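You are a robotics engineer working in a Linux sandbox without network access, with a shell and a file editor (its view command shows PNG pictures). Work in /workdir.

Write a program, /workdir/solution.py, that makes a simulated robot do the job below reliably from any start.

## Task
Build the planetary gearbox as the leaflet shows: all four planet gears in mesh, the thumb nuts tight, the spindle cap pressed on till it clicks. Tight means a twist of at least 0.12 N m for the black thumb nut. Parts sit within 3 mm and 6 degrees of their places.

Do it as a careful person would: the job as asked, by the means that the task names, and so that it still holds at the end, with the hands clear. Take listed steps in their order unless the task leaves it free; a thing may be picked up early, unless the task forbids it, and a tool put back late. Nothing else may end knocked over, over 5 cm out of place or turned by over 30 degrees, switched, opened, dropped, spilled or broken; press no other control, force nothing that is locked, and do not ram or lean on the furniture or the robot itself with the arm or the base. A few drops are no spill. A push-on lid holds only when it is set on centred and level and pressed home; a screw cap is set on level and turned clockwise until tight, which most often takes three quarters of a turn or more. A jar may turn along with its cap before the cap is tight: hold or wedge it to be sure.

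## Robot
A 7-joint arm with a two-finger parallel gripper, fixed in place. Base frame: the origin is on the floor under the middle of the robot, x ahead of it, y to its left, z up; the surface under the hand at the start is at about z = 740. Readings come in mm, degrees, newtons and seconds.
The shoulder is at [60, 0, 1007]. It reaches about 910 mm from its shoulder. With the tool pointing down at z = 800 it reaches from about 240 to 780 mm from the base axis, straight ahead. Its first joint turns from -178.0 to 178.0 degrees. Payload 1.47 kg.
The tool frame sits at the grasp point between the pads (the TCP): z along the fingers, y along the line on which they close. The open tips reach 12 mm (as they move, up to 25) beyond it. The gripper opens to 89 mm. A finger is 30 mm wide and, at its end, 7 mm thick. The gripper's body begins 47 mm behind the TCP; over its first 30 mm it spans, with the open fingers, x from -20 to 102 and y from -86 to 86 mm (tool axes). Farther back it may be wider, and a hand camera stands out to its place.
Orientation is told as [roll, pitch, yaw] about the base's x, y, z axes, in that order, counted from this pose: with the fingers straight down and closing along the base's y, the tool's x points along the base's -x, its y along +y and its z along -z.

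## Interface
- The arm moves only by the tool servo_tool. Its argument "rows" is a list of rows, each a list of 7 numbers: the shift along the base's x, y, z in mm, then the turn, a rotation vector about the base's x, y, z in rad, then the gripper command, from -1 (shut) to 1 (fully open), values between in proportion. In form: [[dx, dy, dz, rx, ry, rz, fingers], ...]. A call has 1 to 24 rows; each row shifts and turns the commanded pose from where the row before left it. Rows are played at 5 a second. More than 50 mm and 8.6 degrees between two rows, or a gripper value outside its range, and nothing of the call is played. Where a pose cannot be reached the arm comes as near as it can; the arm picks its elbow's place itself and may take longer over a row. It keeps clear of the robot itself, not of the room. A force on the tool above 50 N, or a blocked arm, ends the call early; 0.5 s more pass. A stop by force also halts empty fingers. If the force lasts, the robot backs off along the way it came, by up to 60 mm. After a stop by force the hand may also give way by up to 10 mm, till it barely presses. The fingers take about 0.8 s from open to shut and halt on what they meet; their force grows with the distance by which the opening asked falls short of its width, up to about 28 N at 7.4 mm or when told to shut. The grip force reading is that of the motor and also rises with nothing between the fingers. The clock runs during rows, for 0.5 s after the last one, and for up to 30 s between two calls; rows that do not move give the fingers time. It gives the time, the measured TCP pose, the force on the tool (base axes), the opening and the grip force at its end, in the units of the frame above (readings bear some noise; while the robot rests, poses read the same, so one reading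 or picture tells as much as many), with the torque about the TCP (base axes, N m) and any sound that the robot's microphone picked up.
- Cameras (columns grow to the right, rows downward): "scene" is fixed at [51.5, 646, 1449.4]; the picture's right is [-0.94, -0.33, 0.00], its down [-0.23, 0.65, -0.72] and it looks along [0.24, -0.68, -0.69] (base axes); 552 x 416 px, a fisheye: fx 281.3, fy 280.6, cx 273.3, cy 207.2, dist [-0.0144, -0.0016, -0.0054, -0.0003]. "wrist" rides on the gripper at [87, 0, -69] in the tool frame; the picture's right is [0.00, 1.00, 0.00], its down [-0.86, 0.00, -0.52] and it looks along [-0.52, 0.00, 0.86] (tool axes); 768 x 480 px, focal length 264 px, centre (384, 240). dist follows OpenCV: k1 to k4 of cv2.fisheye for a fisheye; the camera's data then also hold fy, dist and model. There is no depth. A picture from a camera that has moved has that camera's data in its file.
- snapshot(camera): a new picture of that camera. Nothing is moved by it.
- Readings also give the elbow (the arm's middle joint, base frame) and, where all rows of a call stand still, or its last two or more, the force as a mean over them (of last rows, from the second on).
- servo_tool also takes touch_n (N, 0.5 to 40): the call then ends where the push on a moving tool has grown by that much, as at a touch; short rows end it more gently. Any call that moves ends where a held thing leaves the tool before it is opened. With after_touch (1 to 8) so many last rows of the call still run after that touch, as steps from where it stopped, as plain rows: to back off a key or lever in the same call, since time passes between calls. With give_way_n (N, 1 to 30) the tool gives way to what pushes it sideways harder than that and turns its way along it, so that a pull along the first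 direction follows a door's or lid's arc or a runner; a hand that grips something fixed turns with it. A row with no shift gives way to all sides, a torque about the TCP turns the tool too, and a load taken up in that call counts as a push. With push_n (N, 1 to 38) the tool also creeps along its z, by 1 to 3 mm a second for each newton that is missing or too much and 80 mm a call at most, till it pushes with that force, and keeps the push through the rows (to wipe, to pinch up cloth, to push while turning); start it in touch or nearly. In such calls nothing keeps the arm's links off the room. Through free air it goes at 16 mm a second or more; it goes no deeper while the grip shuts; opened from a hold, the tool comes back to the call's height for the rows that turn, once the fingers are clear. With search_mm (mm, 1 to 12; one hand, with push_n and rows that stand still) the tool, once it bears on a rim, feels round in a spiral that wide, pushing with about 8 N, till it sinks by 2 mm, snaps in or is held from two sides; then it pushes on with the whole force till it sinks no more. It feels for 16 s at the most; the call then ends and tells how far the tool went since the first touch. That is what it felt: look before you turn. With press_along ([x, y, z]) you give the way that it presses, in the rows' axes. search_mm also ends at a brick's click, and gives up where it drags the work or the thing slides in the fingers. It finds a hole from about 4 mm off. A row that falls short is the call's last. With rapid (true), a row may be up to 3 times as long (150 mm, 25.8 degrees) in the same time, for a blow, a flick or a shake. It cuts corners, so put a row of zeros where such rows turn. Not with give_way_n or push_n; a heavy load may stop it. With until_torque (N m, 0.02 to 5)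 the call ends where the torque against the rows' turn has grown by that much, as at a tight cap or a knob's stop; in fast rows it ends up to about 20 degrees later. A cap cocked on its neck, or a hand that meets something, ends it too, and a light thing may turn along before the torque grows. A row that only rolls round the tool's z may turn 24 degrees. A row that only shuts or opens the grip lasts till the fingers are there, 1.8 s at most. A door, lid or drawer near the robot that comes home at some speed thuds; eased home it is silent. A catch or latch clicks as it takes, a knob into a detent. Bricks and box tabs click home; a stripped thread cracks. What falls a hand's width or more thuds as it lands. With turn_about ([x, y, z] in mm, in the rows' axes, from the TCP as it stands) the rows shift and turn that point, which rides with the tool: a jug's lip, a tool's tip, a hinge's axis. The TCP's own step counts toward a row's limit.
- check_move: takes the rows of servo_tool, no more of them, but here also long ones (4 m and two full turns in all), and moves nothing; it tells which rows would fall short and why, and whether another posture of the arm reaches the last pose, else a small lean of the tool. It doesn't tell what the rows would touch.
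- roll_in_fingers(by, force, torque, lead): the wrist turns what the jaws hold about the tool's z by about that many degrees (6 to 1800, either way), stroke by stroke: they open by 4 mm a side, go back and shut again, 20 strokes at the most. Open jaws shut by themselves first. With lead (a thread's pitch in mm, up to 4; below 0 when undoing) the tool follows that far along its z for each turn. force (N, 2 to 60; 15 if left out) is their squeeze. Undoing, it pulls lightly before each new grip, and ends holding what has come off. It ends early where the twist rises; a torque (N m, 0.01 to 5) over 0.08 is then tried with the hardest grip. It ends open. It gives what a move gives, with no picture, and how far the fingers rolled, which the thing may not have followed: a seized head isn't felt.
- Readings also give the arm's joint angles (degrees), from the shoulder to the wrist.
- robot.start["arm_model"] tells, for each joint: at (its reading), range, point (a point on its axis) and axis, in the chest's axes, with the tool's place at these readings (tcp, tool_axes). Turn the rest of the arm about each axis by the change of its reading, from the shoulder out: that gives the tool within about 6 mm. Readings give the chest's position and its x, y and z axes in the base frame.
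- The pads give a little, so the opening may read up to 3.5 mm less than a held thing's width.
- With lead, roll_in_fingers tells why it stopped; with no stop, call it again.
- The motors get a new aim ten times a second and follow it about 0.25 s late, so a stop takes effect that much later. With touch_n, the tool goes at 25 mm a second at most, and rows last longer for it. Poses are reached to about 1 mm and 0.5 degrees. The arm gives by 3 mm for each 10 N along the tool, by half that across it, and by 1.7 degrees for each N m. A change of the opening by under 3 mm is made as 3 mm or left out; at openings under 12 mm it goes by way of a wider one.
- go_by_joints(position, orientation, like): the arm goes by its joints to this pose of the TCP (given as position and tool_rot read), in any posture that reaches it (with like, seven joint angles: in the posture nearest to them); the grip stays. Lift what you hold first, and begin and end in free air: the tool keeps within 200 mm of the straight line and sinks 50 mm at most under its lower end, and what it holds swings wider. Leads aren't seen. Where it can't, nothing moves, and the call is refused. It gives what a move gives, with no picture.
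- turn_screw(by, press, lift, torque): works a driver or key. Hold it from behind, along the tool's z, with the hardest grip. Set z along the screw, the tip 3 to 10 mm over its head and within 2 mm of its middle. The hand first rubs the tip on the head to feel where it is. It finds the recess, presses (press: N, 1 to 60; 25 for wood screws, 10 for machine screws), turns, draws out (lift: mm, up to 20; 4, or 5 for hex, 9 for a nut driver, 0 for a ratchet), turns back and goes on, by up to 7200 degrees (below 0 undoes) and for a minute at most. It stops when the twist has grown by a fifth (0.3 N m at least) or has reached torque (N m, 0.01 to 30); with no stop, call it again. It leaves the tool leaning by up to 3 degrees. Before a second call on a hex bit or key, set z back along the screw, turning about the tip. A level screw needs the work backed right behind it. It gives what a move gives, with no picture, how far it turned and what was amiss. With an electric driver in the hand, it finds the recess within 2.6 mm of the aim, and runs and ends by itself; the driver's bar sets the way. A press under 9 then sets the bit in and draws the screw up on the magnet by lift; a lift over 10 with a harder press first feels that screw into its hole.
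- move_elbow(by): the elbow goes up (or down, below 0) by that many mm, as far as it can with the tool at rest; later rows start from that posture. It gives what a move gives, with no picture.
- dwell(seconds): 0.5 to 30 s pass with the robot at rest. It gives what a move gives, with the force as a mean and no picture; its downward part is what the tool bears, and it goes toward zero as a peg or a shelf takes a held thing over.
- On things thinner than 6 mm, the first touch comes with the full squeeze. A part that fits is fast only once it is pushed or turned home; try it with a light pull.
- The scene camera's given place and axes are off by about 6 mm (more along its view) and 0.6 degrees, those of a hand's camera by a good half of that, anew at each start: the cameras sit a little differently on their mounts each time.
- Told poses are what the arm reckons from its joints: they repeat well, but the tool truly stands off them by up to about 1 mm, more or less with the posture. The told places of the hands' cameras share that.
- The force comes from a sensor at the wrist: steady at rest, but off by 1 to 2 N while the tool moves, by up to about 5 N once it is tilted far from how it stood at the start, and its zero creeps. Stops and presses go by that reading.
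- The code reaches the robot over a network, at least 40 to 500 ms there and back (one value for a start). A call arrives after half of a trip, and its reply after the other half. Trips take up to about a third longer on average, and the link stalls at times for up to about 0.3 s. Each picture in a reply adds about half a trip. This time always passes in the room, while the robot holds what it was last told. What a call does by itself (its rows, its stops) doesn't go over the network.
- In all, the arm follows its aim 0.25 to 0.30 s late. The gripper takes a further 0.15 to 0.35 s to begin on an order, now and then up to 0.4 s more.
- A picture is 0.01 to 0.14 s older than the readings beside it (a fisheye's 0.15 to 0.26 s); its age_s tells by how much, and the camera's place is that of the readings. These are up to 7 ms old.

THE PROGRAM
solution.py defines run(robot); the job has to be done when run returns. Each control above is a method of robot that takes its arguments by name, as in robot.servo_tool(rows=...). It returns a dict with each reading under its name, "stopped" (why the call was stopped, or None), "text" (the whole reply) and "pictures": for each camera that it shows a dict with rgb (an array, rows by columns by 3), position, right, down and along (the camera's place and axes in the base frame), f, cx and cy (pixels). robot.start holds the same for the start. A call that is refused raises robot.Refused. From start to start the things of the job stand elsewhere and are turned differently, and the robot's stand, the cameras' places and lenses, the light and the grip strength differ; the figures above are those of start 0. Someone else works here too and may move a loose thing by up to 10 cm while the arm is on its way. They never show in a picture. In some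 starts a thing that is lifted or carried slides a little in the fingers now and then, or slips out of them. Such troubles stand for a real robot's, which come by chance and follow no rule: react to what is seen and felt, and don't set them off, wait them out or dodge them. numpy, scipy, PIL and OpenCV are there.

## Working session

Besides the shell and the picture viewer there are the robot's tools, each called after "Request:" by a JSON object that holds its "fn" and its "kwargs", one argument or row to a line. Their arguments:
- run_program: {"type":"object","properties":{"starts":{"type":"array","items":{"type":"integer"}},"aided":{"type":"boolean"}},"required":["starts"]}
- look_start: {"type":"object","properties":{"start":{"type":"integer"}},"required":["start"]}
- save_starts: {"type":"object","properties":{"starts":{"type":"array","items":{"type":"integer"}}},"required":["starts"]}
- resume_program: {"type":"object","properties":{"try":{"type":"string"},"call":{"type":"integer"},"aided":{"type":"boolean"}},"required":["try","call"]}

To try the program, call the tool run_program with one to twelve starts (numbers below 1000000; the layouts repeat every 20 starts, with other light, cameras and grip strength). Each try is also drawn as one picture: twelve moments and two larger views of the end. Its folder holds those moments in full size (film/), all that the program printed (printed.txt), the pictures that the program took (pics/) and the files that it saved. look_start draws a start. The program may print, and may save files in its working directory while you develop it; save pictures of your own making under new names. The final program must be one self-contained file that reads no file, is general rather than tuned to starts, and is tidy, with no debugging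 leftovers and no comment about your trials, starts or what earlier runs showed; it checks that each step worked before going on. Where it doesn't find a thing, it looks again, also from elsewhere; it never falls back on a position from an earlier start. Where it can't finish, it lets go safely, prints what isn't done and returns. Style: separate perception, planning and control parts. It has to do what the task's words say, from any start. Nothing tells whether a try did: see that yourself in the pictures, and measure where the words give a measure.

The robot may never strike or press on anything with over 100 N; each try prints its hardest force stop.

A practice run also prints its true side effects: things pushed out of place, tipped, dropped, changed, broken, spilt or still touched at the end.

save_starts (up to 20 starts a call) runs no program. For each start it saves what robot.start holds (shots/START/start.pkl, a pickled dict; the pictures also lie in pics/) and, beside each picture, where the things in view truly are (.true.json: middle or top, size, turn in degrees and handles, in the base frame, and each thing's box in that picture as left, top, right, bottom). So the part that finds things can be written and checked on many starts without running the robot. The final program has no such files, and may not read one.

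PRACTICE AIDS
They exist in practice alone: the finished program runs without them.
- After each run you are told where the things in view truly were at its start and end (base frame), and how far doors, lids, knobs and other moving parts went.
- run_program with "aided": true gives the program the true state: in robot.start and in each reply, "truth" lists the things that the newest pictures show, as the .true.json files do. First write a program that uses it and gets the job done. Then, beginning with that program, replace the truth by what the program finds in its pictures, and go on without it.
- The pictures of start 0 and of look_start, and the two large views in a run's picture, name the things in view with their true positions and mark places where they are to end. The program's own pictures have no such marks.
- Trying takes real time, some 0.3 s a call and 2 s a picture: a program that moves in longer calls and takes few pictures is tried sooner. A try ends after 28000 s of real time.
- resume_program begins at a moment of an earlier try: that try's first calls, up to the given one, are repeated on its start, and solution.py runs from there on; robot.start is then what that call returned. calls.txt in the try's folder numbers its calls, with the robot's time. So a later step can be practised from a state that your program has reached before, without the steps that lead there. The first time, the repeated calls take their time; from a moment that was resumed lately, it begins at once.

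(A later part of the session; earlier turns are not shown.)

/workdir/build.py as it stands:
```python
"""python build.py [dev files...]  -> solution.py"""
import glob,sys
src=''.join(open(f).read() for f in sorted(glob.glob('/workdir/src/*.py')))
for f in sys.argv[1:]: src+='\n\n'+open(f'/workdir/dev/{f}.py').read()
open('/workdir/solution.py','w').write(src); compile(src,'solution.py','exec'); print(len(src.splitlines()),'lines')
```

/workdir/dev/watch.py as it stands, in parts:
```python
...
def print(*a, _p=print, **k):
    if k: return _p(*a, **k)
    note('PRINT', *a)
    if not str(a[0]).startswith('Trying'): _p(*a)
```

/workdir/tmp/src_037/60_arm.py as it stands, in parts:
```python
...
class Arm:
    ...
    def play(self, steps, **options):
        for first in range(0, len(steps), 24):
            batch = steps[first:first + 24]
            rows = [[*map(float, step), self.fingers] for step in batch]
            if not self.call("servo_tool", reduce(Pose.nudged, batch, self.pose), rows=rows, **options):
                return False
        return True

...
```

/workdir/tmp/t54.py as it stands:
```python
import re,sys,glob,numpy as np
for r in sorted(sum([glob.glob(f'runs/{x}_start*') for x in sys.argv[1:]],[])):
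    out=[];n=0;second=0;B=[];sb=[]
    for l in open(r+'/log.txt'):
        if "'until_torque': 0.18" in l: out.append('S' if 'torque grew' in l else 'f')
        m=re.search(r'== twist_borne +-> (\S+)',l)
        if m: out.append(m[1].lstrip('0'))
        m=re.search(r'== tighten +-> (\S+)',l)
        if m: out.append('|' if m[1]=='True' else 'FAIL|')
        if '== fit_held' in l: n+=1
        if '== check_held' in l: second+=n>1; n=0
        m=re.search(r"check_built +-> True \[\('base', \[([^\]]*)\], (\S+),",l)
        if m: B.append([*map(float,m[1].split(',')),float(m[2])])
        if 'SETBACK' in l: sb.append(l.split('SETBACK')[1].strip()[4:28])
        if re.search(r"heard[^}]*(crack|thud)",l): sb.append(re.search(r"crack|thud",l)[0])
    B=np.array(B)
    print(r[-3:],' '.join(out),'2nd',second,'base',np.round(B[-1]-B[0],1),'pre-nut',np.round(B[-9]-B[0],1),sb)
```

View /workdir/runs/037_start195/film.png

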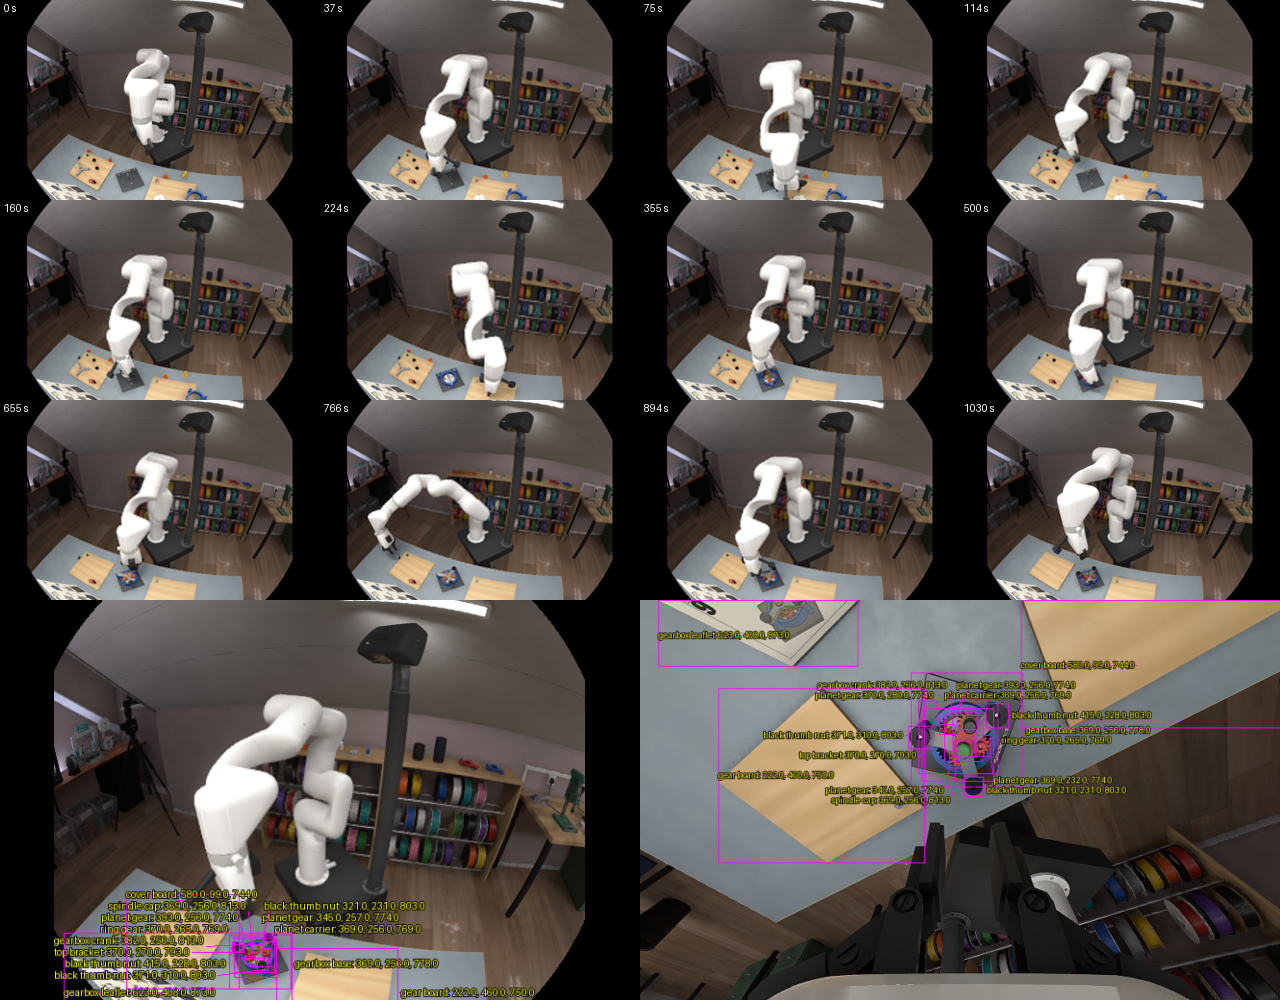

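```bash
cd /workdir; awk '/== choose \(nut/{n++} n==2' runs/037_start195/log.txt | grep -E "until_torque|== " | sed -E 's/ q \[[^]]*\]//; s/servo_tool //' | cut -c1-230 | tail -14; grep -c . runs/037_start189/log.txt; grep -B8 -A3 "SETBACK" runs/037_start189/log.txt | sed -E 's/ q \[[^]]*\]//; s/servo_tool //' | cut -c1-200
```

```text
[611s #342]    {'until_torque': 0.06, 'n': 13, 'd': [0.0, 0.0, -0.8]} -> [322.7, 231.3, 833.7] [0.2, 0.1, 76.2] F [-4.0, -0.5, 2.0] T [-0.01, 0.1, 0.01] w 24.5 20.0   
[621s #347]    {'until_torque': 0.06, 'n': 13, 'd': [0.0, 0.0, -0.8]} -> [322.9, 232.2, 832.6] [0.1, 0.2, 76.1] F [-2.4, 1.5, 0.5] T [0.06, 0.1, 0.0] w 24.5 20.2   
[633s #352]    {'until_torque': 0.06, 'n': 13, 'd': [0.0, 0.0, -0.8]} -> [322.7, 231.2, 831.1] [0.1, 0.2, 76.0] F [-5.3, -0.6, 2.4] T [-0.07, 0.03, 0.0] w 24.5 20.0   
[645s #357]    {'until_torque': 0.06, 'n': 13, 'd': [0.0, 0.0, -0.8]} -> [322.8, 231.0, 829.9] [0.1, 0.2, 76.3] F [-5.1, -0.3, 1.9] T [-0.01, 0.18, 0.02] w 24.5 19.6   
[655s #362]    {'until_torque': 0.06, 'n': 13, 'd': [0.0, 0.0, -0.8]} -> [322.8, 231.7, 828.9] [0.2, 0.2, 76.1] F [-3.4, 2.0, 0.9] T [0.08, 0.16, 0.0] w 24.5 19.6   
[668s #367]    {'until_torque': 0.06, 'n': 24, 'd': [0.0, 0.0, -0.8]} -> [322.6, 231.1, 827.3] [0.1, 0.1, 83.4] F [-0.4, -0.6, -0.1] T [-0.04, -0.05, -0.07] w 24.5 20.2 {'stopped in row 24': 'the torque grew by the amount asked; t
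[695s #388] == twist_borne  -> 0.15  cpu0.1
[695s #388] == run_down  -> True  cpu0.2
[704s #393]    {'until_torque': 0.18, 'n': 13, 'd': [0.0, 0.0, 0.0]} -> [322.3, 230.5, 829.0] [0.2, 0.3, 76.2] F [-3.1, -0.2, -0.1] T [-0.02, 0.04, 0.08] w 24.5 19.4   
[716s #398]    {'until_torque': 0.18, 'n': 13, 'd': [0.0, 0.0, 0.0]} -> [322.4, 230.9, 829.0] [0.0, -0.2, 76.3] F [-3.5, 0.4, 0.0] T [0.04, 0.08, 0.07] w 24.5 19.4   
[727s #403]    {'until_torque': 0.18, 'n': 13, 'd': [0.0, 0.0, 0.0]} -> [321.8, 230.2, 828.6] [0.3, 0.1, 76.1] F [-4.4, -0.4, -0.1] T [0.0, 0.02, -0.01] w 24.5 19.5   
[753s #424] == twist_borne  -> 0.14  cpu0.1
[753s #424] == tighten  -> True  cpu0.1
[756s #426] == put_on    cpu0.6
708
[266s #140]    {'n': 7, 'd': [-125.4, -102.8, -15.6]} -> [198.0, -468.2, 849.9] [0.0, 0.0, 104.1] F [0.18, 0.03, 0.44] T [-0.02, 0.07, 0.02] w 21.8 0.1   
[266s #141]   snap 55
[266s #141] == seen planet [ 0.   0.  -0.1] [-0.  -0.   0.1] s0.74
[268s #142]    {'n': 3, 'd': [-0.2, -0.4, -35.5]} -> [198.1, -468.1, 813.7] [0.0, -0.1, 104.1] F [0.2, 0.0, 0.4] T [0.01, 0.04, 0.01] w 21.8 0.0   
[270s #143]    {'touch_n': 5, 'n': 6, 'd': [-0.0, 0.0, -25.0]} -> [198.0, -468.6, 789.0] [0.0, -0.1, 104.1] F [0.2, 0.0, 0.7] T [0.01, 0.03, 0.01] w 21.8 0.1   
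[271s #144]    {'n': 2, 'd': [0.0, 0.0, 0.0]} -> [198.0, -468.6, 789.0] [0.0, 0.0, 104.1] F [0.25, 0.22, 0.66] T [-0.05, 0.03, 0.01] w 0.0 22.4   
[273s #145]    {'n': 2, 'd': [0.0, 0.0, 0.0]} -> [198.0, -468.6, 789.1] [0.0, 0.0, 104.1] F [0.26, 0.25, 0.65] T [-0.05, 0.03, 0.01] w 22.8 0.0   
[275s #146]    {'n': 4, 'd': [0.0, -0.0, 50.0]} -> [198.6, -468.3, 838.8] [0.0, 0.0, 104.1] F [0.2, 0.1, 0.6] T [-0.01, 0.03, 0.01] w 22.8 0.1   
[275s #146] !! SETBACK the fingers did not get round the planet
[275s #146] PRINT Trying again: the fingers did not get round the planet.
[275s #146] >> find (planet, [ 197.25 -465.5   760.47])
[277s #147]    {'n': 5, 'd': [-7.9, 26.9, 90.8]} -> [190.7, -441.6, 930.1] [0.1, 0.0, 106.4] F [0.25, 0.65, 0.83] T [0.0, 0.09, 0.01] w 88.7 0.2   
```

```bash
cd /workdir; python - <<'E'
import re,glob,numpy as np
R=[]
for r in sorted(sum([glob.glob(f'runs/{x}_start*') for x in ('024','025','028','031','032','035','037')],[])):
    G=[];T=[]
    for l in open(r+'/log.txt'):
        if 'until_torque' in l:
            m=re.search(r' w (\S+) (\S+) q',l); G.append(float(m[2]))
        m=re.search(r'== twist_borne +-> (\S+)',l)
        if m and float(m[1])>0.08: T.append(float(m[1]))
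    if G: R.append((round(float(np.median(G)),1),r[-3:],T))
R.sort(); print(len(R)); 
for x in R[:12]: print(x)
print([x[0] for x in R[12:]])
E
```

```text
81
(19.8, '147', [])
(19.9, '195', [0.16, 0.15, 0.14, 0.13])
(20.1, '147', [0.14, 0.13, 0.14])
(20.8, '164', [0.18, 0.13, 0.16])
(20.9, '159', [0.12, 0.12, 0.14])
(20.9, '184', [0.13, 0.14, 0.13])
(21.9, '134', [])
(21.9, '174', [0.18, 0.18, 0.17])
(22.0, '193', [0.13, 0.15, 0.14])
(22.9, '122', [])
(22.9, '150', [])
(22.9, '175', [0.19, 0.15, 0.2])
[22.9, 23.9, 24.0, 24.8, 24.9, 25.9, 25.9, 26.0, 26.7, 26.8, 26.9, 27.0, 27.7, 27.7, 27.7, 27.8, 27.8, 27.8, 27.8, 27.8, 27.8, 27.8, 27.8, 27.8, 27.9, 27.9, 27.9, 27.9, 27.9, 27.9, 27.9, 27.9, 27.9, 27.9, 27.9, 27.9, 27.9, 27.9, 27.9, 27.9, 27.9, 27.9, 27.9, 27.9, 27.9, 27.9, 27.9, 27.9, 27.9, 27.9, 27.9, 27.9, 27.9, 27.9, 27.9, 27.9, 28.0, 28.0, 28.0, 28.0, 28.0, 28.0, 28.0, 28.0, 28.0, 28.0, 28.0, 28.0, 28.0]
```

Request:
{"fn": "run_program", "kwargs": {
  "starts": [197,198,199,200,201,202,203,204,205,206,208,210]
}}

```text
start 197: the program ran to its end; ended at 959 s after 480 calls; force stops 0; side effects: none; picture: runs/038_start197/film.png
truly, at the start (base frame, mm): gearbox base middle [398.0, 252.0, 778.0], turned -43.0 degrees; thrust bearing middle [237.0, 329.0, 759.0], turned -45.0 degrees; planet carrier middle [361.0, 385.0, 758.0], turned -46.0 degrees; ring gear middle [241.0, 587.0, 768.0], turned -8.0 degrees; sun gear middle [192.0, 376.0, 770.0], turned -45.0 degrees; planet gear middle [57.0, 474.0, 757.0], turned 90.0 degrees; planet gear middle [146.0, 419.0, 760.0], turned -45.0 degrees; planet gear middle [516.0, 218.0, 757.0], turned -130.0 degrees; planet gear middle [465.0, 106.0, 760.0], turned 110.0 degrees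; top bracket middle [660.0, 95.0, 753.0], turned -42.0 degrees; gearbox crank middle [609.0, 203.0, 765.0], turned -151.0 degrees; black thumb nut middle [502.0, 150.0, 756.0], turned -42.0 degrees; black thumb nut middle [568.0, 69.0, 756.0], turned 104.0 degrees; black thumb nut middle [541.0, 20.0, 756.0], turned 34.0 degrees; spindle cap middle [617.0, 1.0, 756.0], turned 108.0 degrees; gearbox leaflet middle [642.0, 418.0, 873.0], turned -43.0 degrees
truly, at the end (base frame, mm): gearbox base middle [400.0, 251.0, 778.0], turned -43.0 degrees; planet carrier middle [399.0, 252.0, 769.0], turned -133.0 degrees; ring gear middle [405.0, 258.0, 769.0], turned -43.0 degrees; planet gear middle [383.0, 234.0, 774.0], turned 61.0 degrees; planet gear middle [416.0, 269.0, 774.0], turned -88.0 degrees; planet gear middle [382.0, 268.0, 774.0], turned 151.0 degrees; planet gear middle [417.0, 235.0, 774.0], turned 63.0 degrees; top bracket middle [409.0, 262.0, 793.0], turned -43.0 degrees; gearbox crank middle [409.0, 242.0, 813.0], turned -43.0 degrees; black thumb nut middle [437.0, 291.0, 803.0], turned -74.0 degrees; black thumb nut middle [347.0, 264.0, 803.0], turned 81.0 degrees; black thumb nut middle [415.0, 200.0, 803.0], turned -4.0 degrees; spindle cap middle [400.0, 251.0, 813.0], turned 81.0 degrees; gearbox leaflet middle [642.0, 418.0, 873.0], turned -43.0 degrees; cover board middle [587.0, 95.0, 744.0], turned -42.0 degrees; gear board middle [226.0, 453.0, 750.0], turned -45.0 degrees
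The gearbox is built.

start 198: the program ran to its end; ended at 952 s after 501 calls; force stops 0; side effects: none; picture: runs/038_start198/film.png
truly, at the start (base frame, mm): gearbox base middle [493.0, 295.0, 778.0], turned -5.0 degrees; thrust bearing middle [303.0, 327.0, 759.0], turned -47.0 degrees; planet carrier middle [337.0, 467.0, 761.0], turned -65.0 degrees; ring gear middle [263.0, 571.0, 768.0], turned 101.0 degrees; sun gear middle [273.0, 369.0, 770.0], turned 36.0 degrees; planet gear middle [215.0, 420.0, 760.0], turned -47.0 degrees; planet gear middle [514.0, 111.0, 760.0], turned 161.0 degrees; planet gear middle [549.0, 46.0, 760.0], turned 77.0 degrees; top bracket middle [724.0, 95.0, 753.0], turned -45.0 degrees; gearbox crank middle [654.0, 207.0, 765.0], turned 118.0 degrees; black thumb nut middle [588.0, 178.0, 756.0], turned 23.0 degrees; black thumb nut middle [584.0, 85.0, 756.0], turned 97.0 degrees; black thumb nut middle [612.0, 21.0, 756.0], turned -45.0 degrees; spindle cap middle [665.0, 11.0, 756.0], turned -45.0 degrees; gear board middle [296.0, 451.0, 750.0], turned -47.0 degrees; cover board middle [651.0, 99.0, 744.0], turned -45.0 degrees
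truly, at the end (base frame, mm): gearbox base middle [494.0, 294.0, 778.0], turned -5.0 degrees; planet carrier middle [494.0, 295.0, 769.0], turned -96.0 degrees; ring gear middle [487.0, 291.0, 769.0], turned 115.0 degrees; planet gear middle [492.0, 271.0, 774.0], turned 101.0 degrees; planet gear middle [470.0, 297.0, 774.0], turned -109.0 degrees; planet gear middle [518.0, 292.0, 774.0], turned 131.0 degrees; planet gear middle [497.0, 318.0, 774.0], turned 160.0 degrees; top bracket middle [495.0, 308.0, 793.0], turned -5.0 degrees; gearbox crank middle [507.0, 293.0, 813.0], turned -6.0 degrees; black thumb nut middle [499.0, 348.0, 803.0], turned -27.0 degrees; black thumb nut middle [445.0, 271.0, 803.0], turned 48.0 degrees; black thumb nut middle [538.0, 263.0, 803.0], turned -98.0 degrees; spindle cap middle [494.0, 294.0, 813.0], turned -38.0 degrees; gearbox leaflet middle [586.0, 540.0, 873.0], turned -45.0 degrees; cover board middle [651.0, 99.0, 744.0], turned -45.0 degrees; gear board middle [296.0, 451.0, 750.0], turned -47.0 degrees
truly, parts that move: brown mailer front wall turns from 90 (shut) to 0 (open) degrees: 0 at the start, 0 to 0 on the way, 0 at the end
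The gearbox is built.

start 199: the program ran to its end; ended at 968 s after 585 calls; force stops 0; side effects: none; picture: runs/038_start199/film.png
truly, at the start (base frame, mm): gearbox base middle [575.0, 328.0, 778.0], turned -153.0 degrees; thrust bearing middle [368.0, 342.0, 759.0], turned -47.0 degrees; planet carrier middle [373.0, 451.0, 761.0], turned 60.0 degrees; ring gear middle [326.0, 596.0, 768.0], turned -65.0 degrees; sun gear middle [322.0, 361.0, 770.0], turned -24.0 degrees; planet gear middle [239.0, 481.0, 760.0], turned -47.0 degrees; planet gear middle [245.0, 401.0, 753.0], turned 126.0 degrees; planet gear middle [579.0, 103.0, 760.0], turned 35.0 degrees; planet gear middle [636.0, 87.0, 760.0], turned 82.0 degrees; top bracket middle [794.0, 95.0, 753.0], turned -45.0 degrees; gearbox crank middle [757.0, 200.0, 765.0], turned 173.0 degrees; black thumb nut middle [794.0, -18.0, 750.0], turned 30.0 degrees; black thumb nut middle [757.0, 24.0, 756.0], turned 142.0 degrees; black thumb nut middle [701.0, 38.0, 756.0], turned -29.0 degrees; spindle cap middle [718.0, -3.0, 756.0], turned -77.0 degrees; gear board middle [362.0, 466.0, 750.0], turned -47.0 degrees
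truly, at the end (base frame, mm): gearbox base middle [575.0, 328.0, 778.0], turned -153.0 degrees; planet carrier middle [575.0, 328.0, 769.0], turned 27.0 degrees; ring gear middle [579.0, 321.0, 769.0], turned -153.0 degrees; planet gear middle [586.0, 307.0, 774.0], turned -138.0 degrees; planet gear middle [596.0, 339.0, 774.0], turned 42.0 degrees; planet gear middle [564.0, 349.0, 774.0], turned 162.0 degrees; top bracket middle [583.0, 339.0, 793.0], turned -34.0 degrees; gearbox crank middle [563.0, 323.0, 813.0], turned -153.0 degrees; black thumb nut middle [521.0, 331.0, 803.0], turned 52.0 degrees; black thumb nut middle [605.0, 373.0, 803.0], turned 124.0 degrees; black thumb nut middle [599.0, 280.0, 803.0], turned -62.0 degrees; spindle cap middle [575.0, 328.0, 813.0], turned -53.0 degrees; gearbox leaflet middle [803.0, 422.0, 873.0], turned -37.0 degrees; gear board middle [362.0, 466.0, 750.0], turned -47.0 degrees; cover board middle [721.0, 99.0, 744.0], turned -45.0 degrees
The gearbox is built.

start 200: the program ran to its end; ended at 937 s after 476 calls; force stops 0; side effects: none; picture: runs/038_start200/film.png
truly, at the start (base frame, mm): gearbox base middle [432.0, 303.0, 778.0], turned -39.0 degrees; thrust bearing middle [289.0, 366.0, 759.0], turned -35.0 degrees; planet carrier middle [375.0, 450.0, 761.0], turned -89.0 degrees; ring gear middle [217.0, 611.0, 768.0], turned 39.0 degrees; sun gear middle [237.0, 405.0, 770.0], turned -35.0 degrees; planet gear middle [476.0, 123.0, 756.0], turned -62.0 degrees; planet gear middle [583.0, 270.0, 756.0], turned -78.0 degrees; top bracket middle [708.0, 125.0, 753.0], turned -48.0 degrees; gearbox crank middle [623.0, 220.0, 765.0], turned -168.0 degrees; black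 thumb nut middle [557.0, 94.0, 756.0], turned 94.0 degrees; black thumb nut middle [588.0, 136.0, 756.0], turned 27.0 degrees; black thumb nut middle [593.0, 57.0, 756.0], turned -48.0 degrees; spindle cap middle [635.0, 11.0, 756.0], turned -48.0 degrees; gearbox leaflet middle [653.0, 477.0, 873.0], turned -42.0 degrees; gear board middle [257.0, 486.0, 750.0], turned -35.0 degrees; cover board middle [635.0, 133.0, 744.0], turned -48.0 degrees
truly, at the end (base frame, mm): gearbox base middle [433.0, 303.0, 778.0], turned -39.0 degrees; planet carrier middle [433.0, 303.0, 769.0], turned -131.0 degrees; ring gear middle [438.0, 310.0, 769.0], turned -39.0 degrees; planet gear middle [448.0, 321.0, 774.0], turned -52.0 degrees; planet gear middle [451.0, 288.0, 774.0], turned -23.0 degrees; planet gear middle [417.0, 285.0, 774.0], turned -25.0 degrees; planet gear middle [414.0, 318.0, 774.0], turned -143.0 degrees; top bracket middle [441.0, 314.0, 793.0], turned -39.0 degrees; gearbox crank middle [443.0, 294.0, 813.0], turned -39.0 degrees; black thumb nut middle [380.0, 311.0, 803.0], turned 71.0 degrees; black thumb nut middle [467.0, 345.0, 803.0], turned -6.0 degrees; black thumb nut middle [452.0, 252.0, 803.0], turned -78.0 degrees; spindle cap middle [433.0, 303.0, 813.0], turned -69.0 degrees; gearbox leaflet middle [653.0, 477.0, 873.0], turned -42.0 degrees; gear board middle [257.0, 486.0, 750.0], turned -35.0 degrees; cover board middle [635.0, 133.0, 744.0], turned -48.0 degrees
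The gearbox is built.

start 201: the program ran to its end; ended at 932 s after 521 calls; force stops 0; side effects: none; picture: runs/038_start201/film.png
truly, at the start (base frame, mm): gearbox base middle [546.0, 335.0, 778.0], turned -137.0 degrees; thrust bearing middle [390.0, 408.0, 759.0], turned -41.0 degrees; planet carrier middle [457.0, 540.0, 761.0], turned -23.0 degrees; ring gear middle [284.0, 643.0, 767.0], turned 77.0 degrees; sun gear middle [304.0, 460.0, 770.0], turned -110.0 degrees; planet gear middle [217.0, 531.0, 760.0], turned 35.0 degrees; planet gear middle [261.0, 489.0, 760.0], turned 142.0 degrees; planet gear middle [623.0, 133.0, 760.0], turned 142.0 degrees; planet gear middle [761.0, 11.0, 756.0], turned -152.0 degrees; top bracket middle [785.0, 177.0, 753.0], turned -37.0 degrees; gearbox crank middle [689.0, 270.0, 765.0], turned -37.0 degrees; black thumb nut middle [622.0, 255.0, 756.0], turned -65.0 degrees; black thumb nut middle [577.0, 217.0, 750.0], turned 102.0 degrees; black thumb nut middle [701.0, 71.0, 756.0], turned -146.0 degrees; spindle cap middle [734.0, 52.0, 756.0], turned -37.0 degrees; cover board middle [712.0, 171.0, 744.0], turned -37.0 degrees
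truly, at the end (base frame, mm): gearbox base middle [546.0, 334.0, 778.0], turned -137.0 degrees; planet carrier middle [546.0, 335.0, 769.0], turned -46.0 degrees; ring gear middle [549.0, 343.0, 769.0], turned -17.0 degrees; planet gear middle [563.0, 318.0, 774.0], turned -62.0 degrees; planet gear middle [529.0, 318.0, 774.0], turned 117.0 degrees; planet gear middle [530.0, 352.0, 774.0], turned 56.0 degrees; planet gear middle [564.0, 351.0, 774.0], turned -63.0 degrees; top bracket middle [551.0, 348.0, 793.0], turned -17.0 degrees; gearbox crank middle [537.0, 325.0, 813.0], turned -136.0 degrees; black thumb nut middle [583.0, 295.0, 803.0], turned -101.0 degrees; black thumb nut middle [494.0, 323.0, 803.0], turned 102.0 degrees; black thumb nut middle [562.0, 386.0, 803.0], turned -167.0 degrees; spindle cap middle [546.0, 334.0, 813.0], turned -3.0 degrees; gearbox leaflet middle [771.0, 533.0, 873.0], turned -31.0 degrees; cover board middle [712.0, 171.0, 744.0], turned -37.0 degrees; gear board middle [370.0, 530.0, 750.0], turned -41.0 degrees
The gearbox is built.

start 202: the program ran to its end; ended at 913 s after 487 calls; force stops 0; side effects: none; picture: runs/038_start202/film.png
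truly, at the start (base frame, mm): gearbox base middle [345.0, 288.0, 778.0], turned 93.0 degrees; thrust bearing middle [201.0, 344.0, 759.0], turned -45.0 degrees; planet carrier middle [247.0, 444.0, 761.0], turned -55.0 degrees; ring gear middle [161.0, 599.0, 768.0], turned 110.0 degrees; sun gear middle [157.0, 391.0, 770.0], turned -45.0 degrees; planet gear middle [29.0, 499.0, 756.0], turned -30.0 degrees; planet gear middle [119.0, 428.0, 760.0], turned 102.0 degrees; planet gear middle [436.0, 138.0, 760.0], turned -74.0 degrees; planet gear middle [465.0, 87.0, 760.0], turned 124.0 degrees; top bracket middle [619.0, 133.0, 753.0], turned -42.0 degrees; gearbox crank middle [551.0, 200.0, 765.0], turned -95.0 degrees; black thumb nut middle [483.0, 168.0, 756.0], turned 31.0 degrees; black thumb nut middle [525.0, 103.0, 756.0], turned 51.0 degrees; black thumb nut middle [511.0, 55.0, 756.0], turned -42.0 degrees; spindle cap middle [579.0, 17.0, 756.0], turned 178.0 degrees; gear board middle [191.0, 468.0, 750.0], turned -45.0 degrees
truly, at the end (base frame, mm): gearbox base middle [346.0, 287.0, 778.0], turned 93.0 degrees; planet carrier middle [346.0, 288.0, 769.0], turned -88.0 degrees; ring gear middle [337.0, 287.0, 769.0], turned 93.0 degrees; planet gear middle [347.0, 264.0, 774.0], turned -43.0 degrees; planet gear middle [322.0, 287.0, 774.0], turned 18.0 degrees; planet gear middle [370.0, 288.0, 774.0], turned -101.0 degrees; planet gear middle [345.0, 312.0, 774.0], turned -160.0 degrees; top bracket middle [352.0, 300.0, 793.0], turned -27.0 degrees; gearbox crank middle [346.0, 300.0, 813.0], turned 92.0 degrees; black thumb nut middle [292.0, 285.0, 803.0], turned -10.0 degrees; black thumb nut middle [375.0, 242.0, 803.0], turned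 19.0 degrees; black thumb nut middle [371.0, 335.0, 803.0], turned -66.0 degrees; spindle cap middle [346.0, 287.0, 813.0], turned -101.0 degrees; gear board middle [191.0, 468.0, 750.0], turned -45.0 degrees; gearbox leaflet middle [561.0, 521.0, 873.0], turned -51.0 degrees; cover board middle [546.0, 134.0, 744.0], turned -42.0 degrees
The gearbox is built.

start 203: the program ran to its end; ended at 910 s after 523 calls; force stops 0; side effects: none; picture: runs/038_start203/film.png
truly, at the start (base frame, mm): gearbox base middle [460.0, 386.0, 778.0], turned -52.0 degrees; thrust bearing middle [272.0, 435.0, 759.0], turned -45.0 degrees; planet carrier middle [350.0, 476.0, 761.0], turned 168.0 degrees; ring gear middle [206.0, 687.0, 768.0], turned 57.0 degrees; sun gear middle [204.0, 523.0, 770.0], turned 82.0 degrees; planet gear middle [117.0, 551.0, 760.0], turned 67.0 degrees; planet gear middle [155.0, 496.0, 757.0], turned -118.0 degrees; planet gear middle [441.0, 212.0, 757.0], turned -137.0 degrees; planet gear middle [666.0, 63.0, 756.0], turned 85.0 degrees; top bracket middle [688.0, 201.0, 753.0], turned -45.0 degrees; gearbox crank middle [615.0, 331.0, 765.0], turned -77.0 degrees; black thumb nut middle [532.0, 309.0, 751.0], turned -139.0 degrees; black thumb nut middle [570.0, 219.0, 756.0], turned -45.0 degrees; black thumb nut middle [577.0, 127.0, 756.0], turned -45.0 degrees; spindle cap middle [612.0, 157.0, 756.0], turned 152.0 degrees; gear board middle [262.0, 559.0, 750.0], turned -45.0 degrees
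truly, at the end (base frame, mm): gearbox base middle [461.0, 386.0, 778.0], turned -52.0 degrees; planet carrier middle [461.0, 386.0, 769.0], turned 129.0 degrees; ring gear middle [454.0, 389.0, 769.0], turned 68.0 degrees; planet gear middle [446.0, 405.0, 774.0], turned 82.0 degrees; planet gear middle [476.0, 367.0, 774.0], turned -97.0 degrees; planet gear middle [443.0, 371.0, 774.0], turned -128.0 degrees; planet gear middle [480.0, 401.0, 774.0], turned 112.0 degrees; top bracket middle [472.0, 394.0, 793.0], turned -52.0 degrees; gearbox crank middle [470.0, 376.0, 813.0], turned -52.0 degrees; black thumb nut middle [469.0, 332.0, 803.0], turned -133.0 degrees; black thumb nut middle [504.0, 419.0, 803.0], turned -82.0 degrees; black thumb nut middle [411.0, 406.0, 803.0], turned -72.0 degrees; spindle cap middle [461.0, 386.0, 813.0], turned -109.0 degrees; gearbox leaflet middle [654.0, 530.0, 873.0], turned -49.0 degrees; cover board middle [615.0, 205.0, 744.0], turned -45.0 degrees; gear board middle [261.0, 559.0, 750.0], turned -45.0 degrees
The gearbox is built.

start 204: the program ran to its end; ended at 952 s after 489 calls; force stops 0; side effects: none; picture: runs/038_start204/film.png
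truly, at the start (base frame, mm): gearbox base middle [483.0, 216.0, 778.0], turned -63.0 degrees; thrust bearing middle [333.0, 279.0, 759.0], turned -47.0 degrees; planet carrier middle [398.0, 327.0, 761.0], turned 57.0 degrees; ring gear middle [294.0, 512.0, 768.0], turned 135.0 degrees; sun gear middle [262.0, 322.0, 770.0], turned -29.0 degrees; planet gear middle [175.0, 450.0, 756.0], turned -57.0 degrees; planet gear middle [245.0, 372.0, 760.0], turned -47.0 degrees; planet gear middle [744.0, -32.0, 760.0], turned -55.0 degrees; planet gear middle [554.0, 115.0, 760.0], turned -67.0 degrees; top bracket middle [746.0, 72.0, 753.0], turned -41.0 degrees; gearbox crank middle [674.0, 167.0, 765.0], turned -77.0 degrees; black thumb nut middle [600.0, 166.0, 756.0], turned -103.0 degrees; black thumb nut middle [626.0, 81.0, 756.0], turned -41.0 degrees; black thumb nut middle [640.0, -10.0, 756.0], turned -41.0 degrees; spindle cap middle [687.0, -50.0, 756.0], turned -41.0 degrees; cover board middle [672.0, 71.0, 744.0], turned -41.0 degrees
truly, at the end (base frame, mm): gearbox base middle [484.0, 216.0, 778.0], turned -63.0 degrees; planet carrier middle [484.0, 216.0, 769.0], turned 28.0 degrees; ring gear middle [477.0, 220.0, 769.0], turned 57.0 degrees; planet gear middle [495.0, 195.0, 774.0], turned -169.0 degrees; planet gear middle [473.0, 237.0, 774.0], turned -19.0 degrees; planet gear middle [463.0, 205.0, 774.0], turned -19.0 degrees; planet gear middle [506.0, 227.0, 774.0], turned -50.0 degrees; top bracket middle [473.0, 223.0, 793.0], turned 57.0 degrees; gearbox crank middle [490.0, 205.0, 813.0], turned -63.0 degrees; black thumb nut middle [532.0, 240.0, 803.0], turned -158.0 degrees; black thumb nut middle [439.0, 246.0, 803.0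], turned -74.0 degrees; black thumb nut middle [481.0, 162.0, 803.0], turned -74.0 degrees; spindle cap middle [484.0, 216.0, 813.0], turned -47.0 degrees; cover board middle [672.0, 71.0, 744.0], turned -41.0 degrees; gear board middle [325.0, 403.0, 750.0], turned -47.0 degrees; gearbox leaflet middle [687.0, 467.0, 873.0], turned -56.0 degrees
The gearbox is built.

start 205: the program ran to its end; ended at 978 s after 559 calls; force stops 0; side effects: none; picture: runs/038_start205/film.png
truly, at the start (base frame, mm): gearbox base middle [403.0, 268.0, 778.0], turned -15.0 degrees; thrust bearing middle [221.0, 314.0, 759.0], turned -40.0 degrees; planet carrier middle [286.0, 367.0, 761.0], turned 157.0 degrees; ring gear middle [140.0, 526.0, 768.0], turned -74.0 degrees; sun gear middle [172.0, 357.0, 770.0], turned -40.0 degrees; planet gear middle [75.0, 436.0, 760.0], turned -40.0 degrees; planet gear middle [123.0, 396.0, 760.0], turned -40.0 degrees; planet gear middle [579.0, 64.0, 760.0], turned -66.0 degrees; planet gear middle [642.0, 28.0, 760.0], turned -103.0 degrees; top bracket middle [667.0, 108.0, 753.0], turned -34.0 degrees; gearbox crank middle [591.0, 167.0, 765.0], turned -75.0 degrees; black thumb nut middle [459.0, 61.0, 756.0], turned 12.0 degrees; black thumb nut middle [515.0, 26.0, 756.0], turned -52.0 degrees; black thumb nut middle [571.0, 15.0, 756.0], turned -34.0 degrees; gear board middle [199.0, 436.0, 750.0], turned -40.0 degrees
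truly, at the end (base frame, mm): gearbox base middle [404.0, 268.0, 778.0], turned -15.0 degrees; planet carrier middle [404.0, 268.0, 769.0], turned 165.0 degrees; ring gear middle [410.0, 262.0, 769.0], turned -135.0 degrees; planet gear middle [427.0, 262.0, 774.0], turned -151.0 degrees; planet gear middle [381.0, 274.0, 774.0], turned -151.0 degrees; planet gear middle [410.0, 291.0, 774.0], turned -2.0 degrees; planet gear middle [398.0, 245.0, 774.0], turned -31.0 degrees; top bracket middle [408.0, 281.0, 793.0], turned -15.0 degrees; gearbox crank middle [416.0, 265.0, 813.0], turned -15.0 degrees; black thumb nut middle [418.0, 320.0, 803.0], turned -20.0 degrees; black thumb nut middle [352.0, 254.0, 803.0], turned -78.0 degrees; black thumb nut middle [442.0, 230.0, 803.0], turned -90.0 degrees; spindle cap middle [404.0, 268.0, 813.0], turned 139.0 degrees; gearbox leaflet middle [616.0, 455.0, 873.0], turned -39.0 degrees; cover board middle [594.0, 99.0, 744.0], turned -34.0 degrees; gear board middle [199.0, 436.0, 750.0], turned -40.0 degrees
The gearbox is built.

start 206: the program ran to its end; ended at 889 s after 531 calls; force stops 0; side effects: none; picture: runs/038_start206/film.png
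truly, at the start (base frame, mm): gearbox base middle [504.0, 303.0, 778.0], turned -79.0 degrees; thrust bearing middle [338.0, 359.0, 759.0], turned -41.0 degrees; planet carrier middle [434.0, 459.0, 761.0], turned -157.0 degrees; ring gear middle [320.0, 570.0, 768.0], turned -53.0 degrees; sun gear middle [291.0, 404.0, 770.0], turned -41.0 degrees; planet gear middle [195.0, 484.0, 760.0], turned -41.0 degrees; planet gear middle [235.0, 433.0, 760.0], turned 130.0 degrees; planet gear middle [564.0, 87.0, 751.0], turned 104.0 degrees; planet gear middle [631.0, 115.0, 760.0], turned 140.0 degrees; top bracket middle [768.0, 137.0, 753.0], turned -43.0 degrees; gearbox crank middle [700.0, 255.0, 765.0], turned -133.0 degrees; black thumb nut middle [587.0, 160.0, 756.0], turned -85.0 degrees; black thumb nut middle [718.0, 74.0, 756.0], turned 37.0 degrees; black thumb nut middle [660.0, 60.0, 756.0], turned -43.0 degrees; spindle cap middle [705.0, 18.0, 756.0], turned -43.0 degrees
truly, at the end (base frame, mm): gearbox base middle [504.0, 303.0, 778.0], turned -79.0 degrees; planet carrier middle [504.0, 303.0, 769.0], turned -169.0 degrees; ring gear middle [511.0, 304.0, 769.0], turned -79.0 degrees; planet gear middle [508.0, 279.0, 774.0], turned -5.0 degrees; planet gear middle [480.0, 298.0, 774.0], turned 85.0 degrees; planet gear middle [527.0, 307.0, 774.0], turned 115.0 degrees; planet gear middle [499.0, 326.0, 774.0], turned -124.0 degrees; top bracket middle [495.0, 313.0, 793.0], turned 41.0 degrees; gearbox crank middle [506.0, 290.0, 813.0], turned -79.0 degrees; black thumb nut middle [557.0, 313.0, 803.0], turned -133.0 degrees; black thumb nut middle [486.0, 252.0, 803.0], turned -19.0 degrees; black thumb nut middle [468.0, 344.0, 803.0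], turned -29.0 degrees; spindle cap middle [504.0, 303.0, 813.0], turned 60.0 degrees; gearbox leaflet middle [766.0, 460.0, 873.0], turned -36.0 degrees; cover board middle [695.0, 139.0, 744.0], turned -43.0 degrees; gear board middle [319.0, 482.0, 750.0], turned -41.0 degrees
The gearbox is built.

start 208: the program ran to its end; ended at 1082 s after 515 calls; force stops 0; side effects: none; picture: runs/038_start208/film.png
truly, at the start (base frame, mm): gearbox base middle [441.0, -41.0, 778.0], turned 85.0 degrees; thrust bearing middle [328.0, 111.0, 759.0], turned -94.0 degrees; planet carrier middle [464.0, 171.0, 761.0], turned 76.0 degrees; ring gear middle [444.0, 319.0, 768.0], turned -21.0 degrees; sun gear middle [335.0, 176.0, 770.0], turned -94.0 degrees; planet gear middle [343.0, 301.0, 760.0], turned -94.0 degrees; planet gear middle [338.0, 239.0, 760.0], turned -94.0 degrees; planet gear middle [386.0, -155.0, 757.0], turned 167.0 degrees; planet gear middle [336.0, -176.0, 760.0], turned -86.0 degrees; top bracket middle [479.0, -345.0, 753.0], turned -90.0 degrees; gearbox crank middle [513.0, -230.0, 765.0], turned 46.0 degrees; black thumb nut middle [436.0, -166.0, 756.0], turned -128.0 degrees; black thumb nut middle [307.0, -223.0, 752.0], turned 90.0 degrees; black thumb nut middle [388.0, -342.0, 756.0], turned 163.0 degrees; spindle cap middle [348.0, -380.0, 756.0], turned -90.0 degrees; cover board middle [430.0, -290.0, 744.0], turned -90.0 degrees
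truly, at the end (base frame, mm): gearbox base middle [441.0, -41.0, 778.0], turned 85.0 degrees; planet carrier middle [441.0, -41.0, 769.0], turned 173.0 degrees; ring gear middle [446.0, -34.0, 769.0], turned -35.0 degrees; planet gear middle [465.0, -44.0, 774.0], turned -139.0 degrees; planet gear middle [439.0, -65.0, 774.0], turned 161.0 degrees; planet gear middle [444.0, -17.0, 774.0], turned -110.0 degrees; planet gear middle [418.0, -39.0, 774.0], turned -49.0 degrees; top bracket middle [449.0, -30.0, 793.0], turned -35.0 degrees; gearbox crank middle [442.0, -28.0, 813.0], turned 85.0 degrees; black thumb nut middle [387.0, -36.0, 803.0], turned -172.0 degrees; black thumb nut middle [472.0, 3.0, 803.0], turned -27.0 degrees; black thumb nut middle [464.0, -90.0, 803.0], turned 143.0 degrees; spindle cap middle [441.0, -41.0, 813.0], turned -117.0 degrees; gearbox leaflet middle [705.0, -107.0, 873.0], turned -94.0 degrees; gear board middle [415.0, 200.0, 750.0], turned -94.0 degrees; cover board middle [430.0, -290.0, 744.0], turned -90.0 degrees
The gearbox is built.

start 210: the program ran to its end; ended at 1058 s after 537 calls; force stops 0; side effects: none; picture: runs/038_start210/film.png
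truly, at the start (base frame, mm): gearbox base middle [549.0, 305.0, 778.0], turned -38.0 degrees; thrust bearing middle [327.0, 384.0, 759.0], turned -48.0 degrees; planet carrier middle [448.0, 448.0, 760.0], turned -65.0 degrees; ring gear middle [293.0, 629.0, 768.0], turned 102.0 degrees; sun gear middle [331.0, 306.0, 761.0], turned 80.0 degrees; planet gear middle [193.0, 504.0, 760.0], turned -4.0 degrees; planet gear middle [213.0, 557.0, 760.0], turned 58.0 degrees; planet gear middle [612.0, 134.0, 760.0], turned -175.0 degrees; planet gear middle [558.0, 62.0, 752.0], turned -52.0 degrees; top bracket middle [759.0, 130.0, 753.0], turned -45.0 degrees; gearbox crank middle [652.0, 200.0, 765.0], turned -111.0 degrees; black thumb nut middle [580.0, 189.0, 756.0], turned -147.0 degrees; black thumb nut middle [709.0, -33.0, 749.0], turned -156.0 degrees; black thumb nut middle [648.0, 57.0, 756.0], turned -45.0 degrees; spindle cap middle [719.0, 35.0, 756.0], turned -49.0 degrees; cover board middle [686.0, 134.0, 744.0], turned -45.0 degrees
truly, at the end (base frame, mm): gearbox base middle [549.0, 304.0, 778.0], turned -37.0 degrees; planet carrier middle [549.0, 304.0, 769.0], turned -36.0 degrees; ring gear middle [541.0, 305.0, 769.0], turned 83.0 degrees; planet gear middle [530.0, 319.0, 774.0], turned -114.0 degrees; planet gear middle [535.0, 285.0, 774.0], turned 38.0 degrees; planet gear middle [563.0, 324.0, 774.0], turned -143.0 degrees; planet gear middle [568.0, 290.0, 774.0], turned 68.0 degrees; top bracket middle [558.0, 315.0, 793.0], turned -37.0 degrees; gearbox crank middle [560.0, 297.0, 813.0], turned -37.0 degrees; black thumb nut middle [582.0, 347.0, 803.0], turned 175.0 degrees; black thumb nut middle [570.0, 254.0, 803.0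], turned 169.0 degrees; black thumb nut middle [496.0, 311.0, 803.0], turned -83.0 degrees; spindle cap middle [549.0, 304.0, 813.0], turned -83.0 degrees; gearbox leaflet middle [755.0, 441.0, 873.0], turned -42.0 degrees; cover board middle [686.0, 135.0, 744.0], turned -45.0 degrees; gear board middle [323.0, 508.0, 750.0], turned -48.0 degrees
The gearbox is built.
```

```bash
cd /workdir; python tmp/t54.py 038 2>&1 | cut -c1-240; for r in runs/038_start*; do echo -n "${r: -3}: "; awk '/== choose \(crank/{f=1} /== choose \(cap/{f=0} f&&/== lower/{printf "L%s ", $(NF-1)} f&&/== rub_on/{printf "R%s ", $(NF-1)}' $r/log.txt; echo " gbj $(grep -c go_by_joints $r/log.txt) short $(grep -c 'out of reach' $r/log.txt)"; done
```

```text
197 .22 S | .24 S | .24 S | 2nd 0 base [1.8 0.5 0.2] pre-nut [0.6 0.7 0. ] []
198 .19 S | .17 S | .17 S | 2nd 0 base [ 0.4 -0.4  0.2] pre-nut [0.2 0.1 0. ] ['fingers did not get roun']
199 .02 .02 .20 S | .03 .16 S | .17 S | 2nd 0 base [ 0.4  0.  -0.1] pre-nut [-0.4  0.9  0.1] []
200 .18 S | .17 S | .18 S | 2nd 0 base [ 0.   1.7 -0.2] pre-nut [ 0.1  1.1 -0.1] []
201 .18 S | .19 S | .03 .20 S | 2nd 0 base [ 0.7 -1.  -0.7] pre-nut [ 0.2 -0.2  0. ] []
202 .21 S | .20 f S | .19 S | 2nd 0 base [ 0.7 -1.6 -0.2] pre-nut [ 0.   0.2 -0.1] []
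203 .23 S | .02 .21 S | .20 S | 2nd 0 base [ 0.9 -0.6  0.2] pre-nut [-0.2 -0.1  0.1] []
204 .26 S | .21 S | .23 S | 2nd 0 base [ 1.5  0.9 -0.2] pre-nut [0.7 0.3 0.1] ['cap slipped out of the f']
205 .20 S | .21 S | .22 S | 2nd 0 base [ 0.8 -0.5 -0.3] pre-nut [ 0.6 -0.3 -0.1] ['carrier is no longer whe', 'cap slipped out of the f']
206 .24 S | .23 S | .21 S | 2nd 0 base [ 0.7 -0.4 -0.3] pre-nut [-0.1 -0.2  0. ] ['fingers did not get roun', 'cap slipped out of the f']
208 .21 S | .16 S | .20 S | 2nd 0 base [ 0.8 -0.1 -0.1] pre-nut [ 0.6 -0.4  0. ] ['carrier slipped out of t']
210 .14 S | .16 S | .01 .15 S | 2nd 0 base [-0.1 -0.7  0.1] pre-nut [-0.4  0.2 -0.1] ['fingers did not get roun']
197: L7.85 R-0.76  gbj 4 short 0
198: L8.08 R-0.42  gbj 4 short 0
199: L7.47 R-1.03  gbj 4 short 0
200: L7.56 R-0.74  gbj 4 short 0
201: L0.18 R0.18  gbj 4 short 0
202: L7.62 R-0.98  gbj 4 short 0
203: L8.39 R-0.21  gbj 4 short 0
204: L7.55 R-0.95  gbj 4 short 0
205: L8.10 R-0.40  gbj 5 short 0
206: L7.74 R-0.76  gbj 4 short 0
208: L7.50 R-0.70  gbj 4 short 0
210: L-1.33 R-1.33  gbj 4 short 0
```

```bash
cd /workdir; python build.py; python -m py_compile solution.py && echo ok; wc solution.py; grep -nE "open\(|savez|pickle|imwrite|\.save\(|truth|DEBUG|debug|trial|start [0-9]|TODO" solution.py; diff -r src tmp/src_037 && echo same; awk 'length>120' solution.py | wc -l
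```

```text
2225 lines
ok
  2225  12779 109612 solution.py
same
0
```

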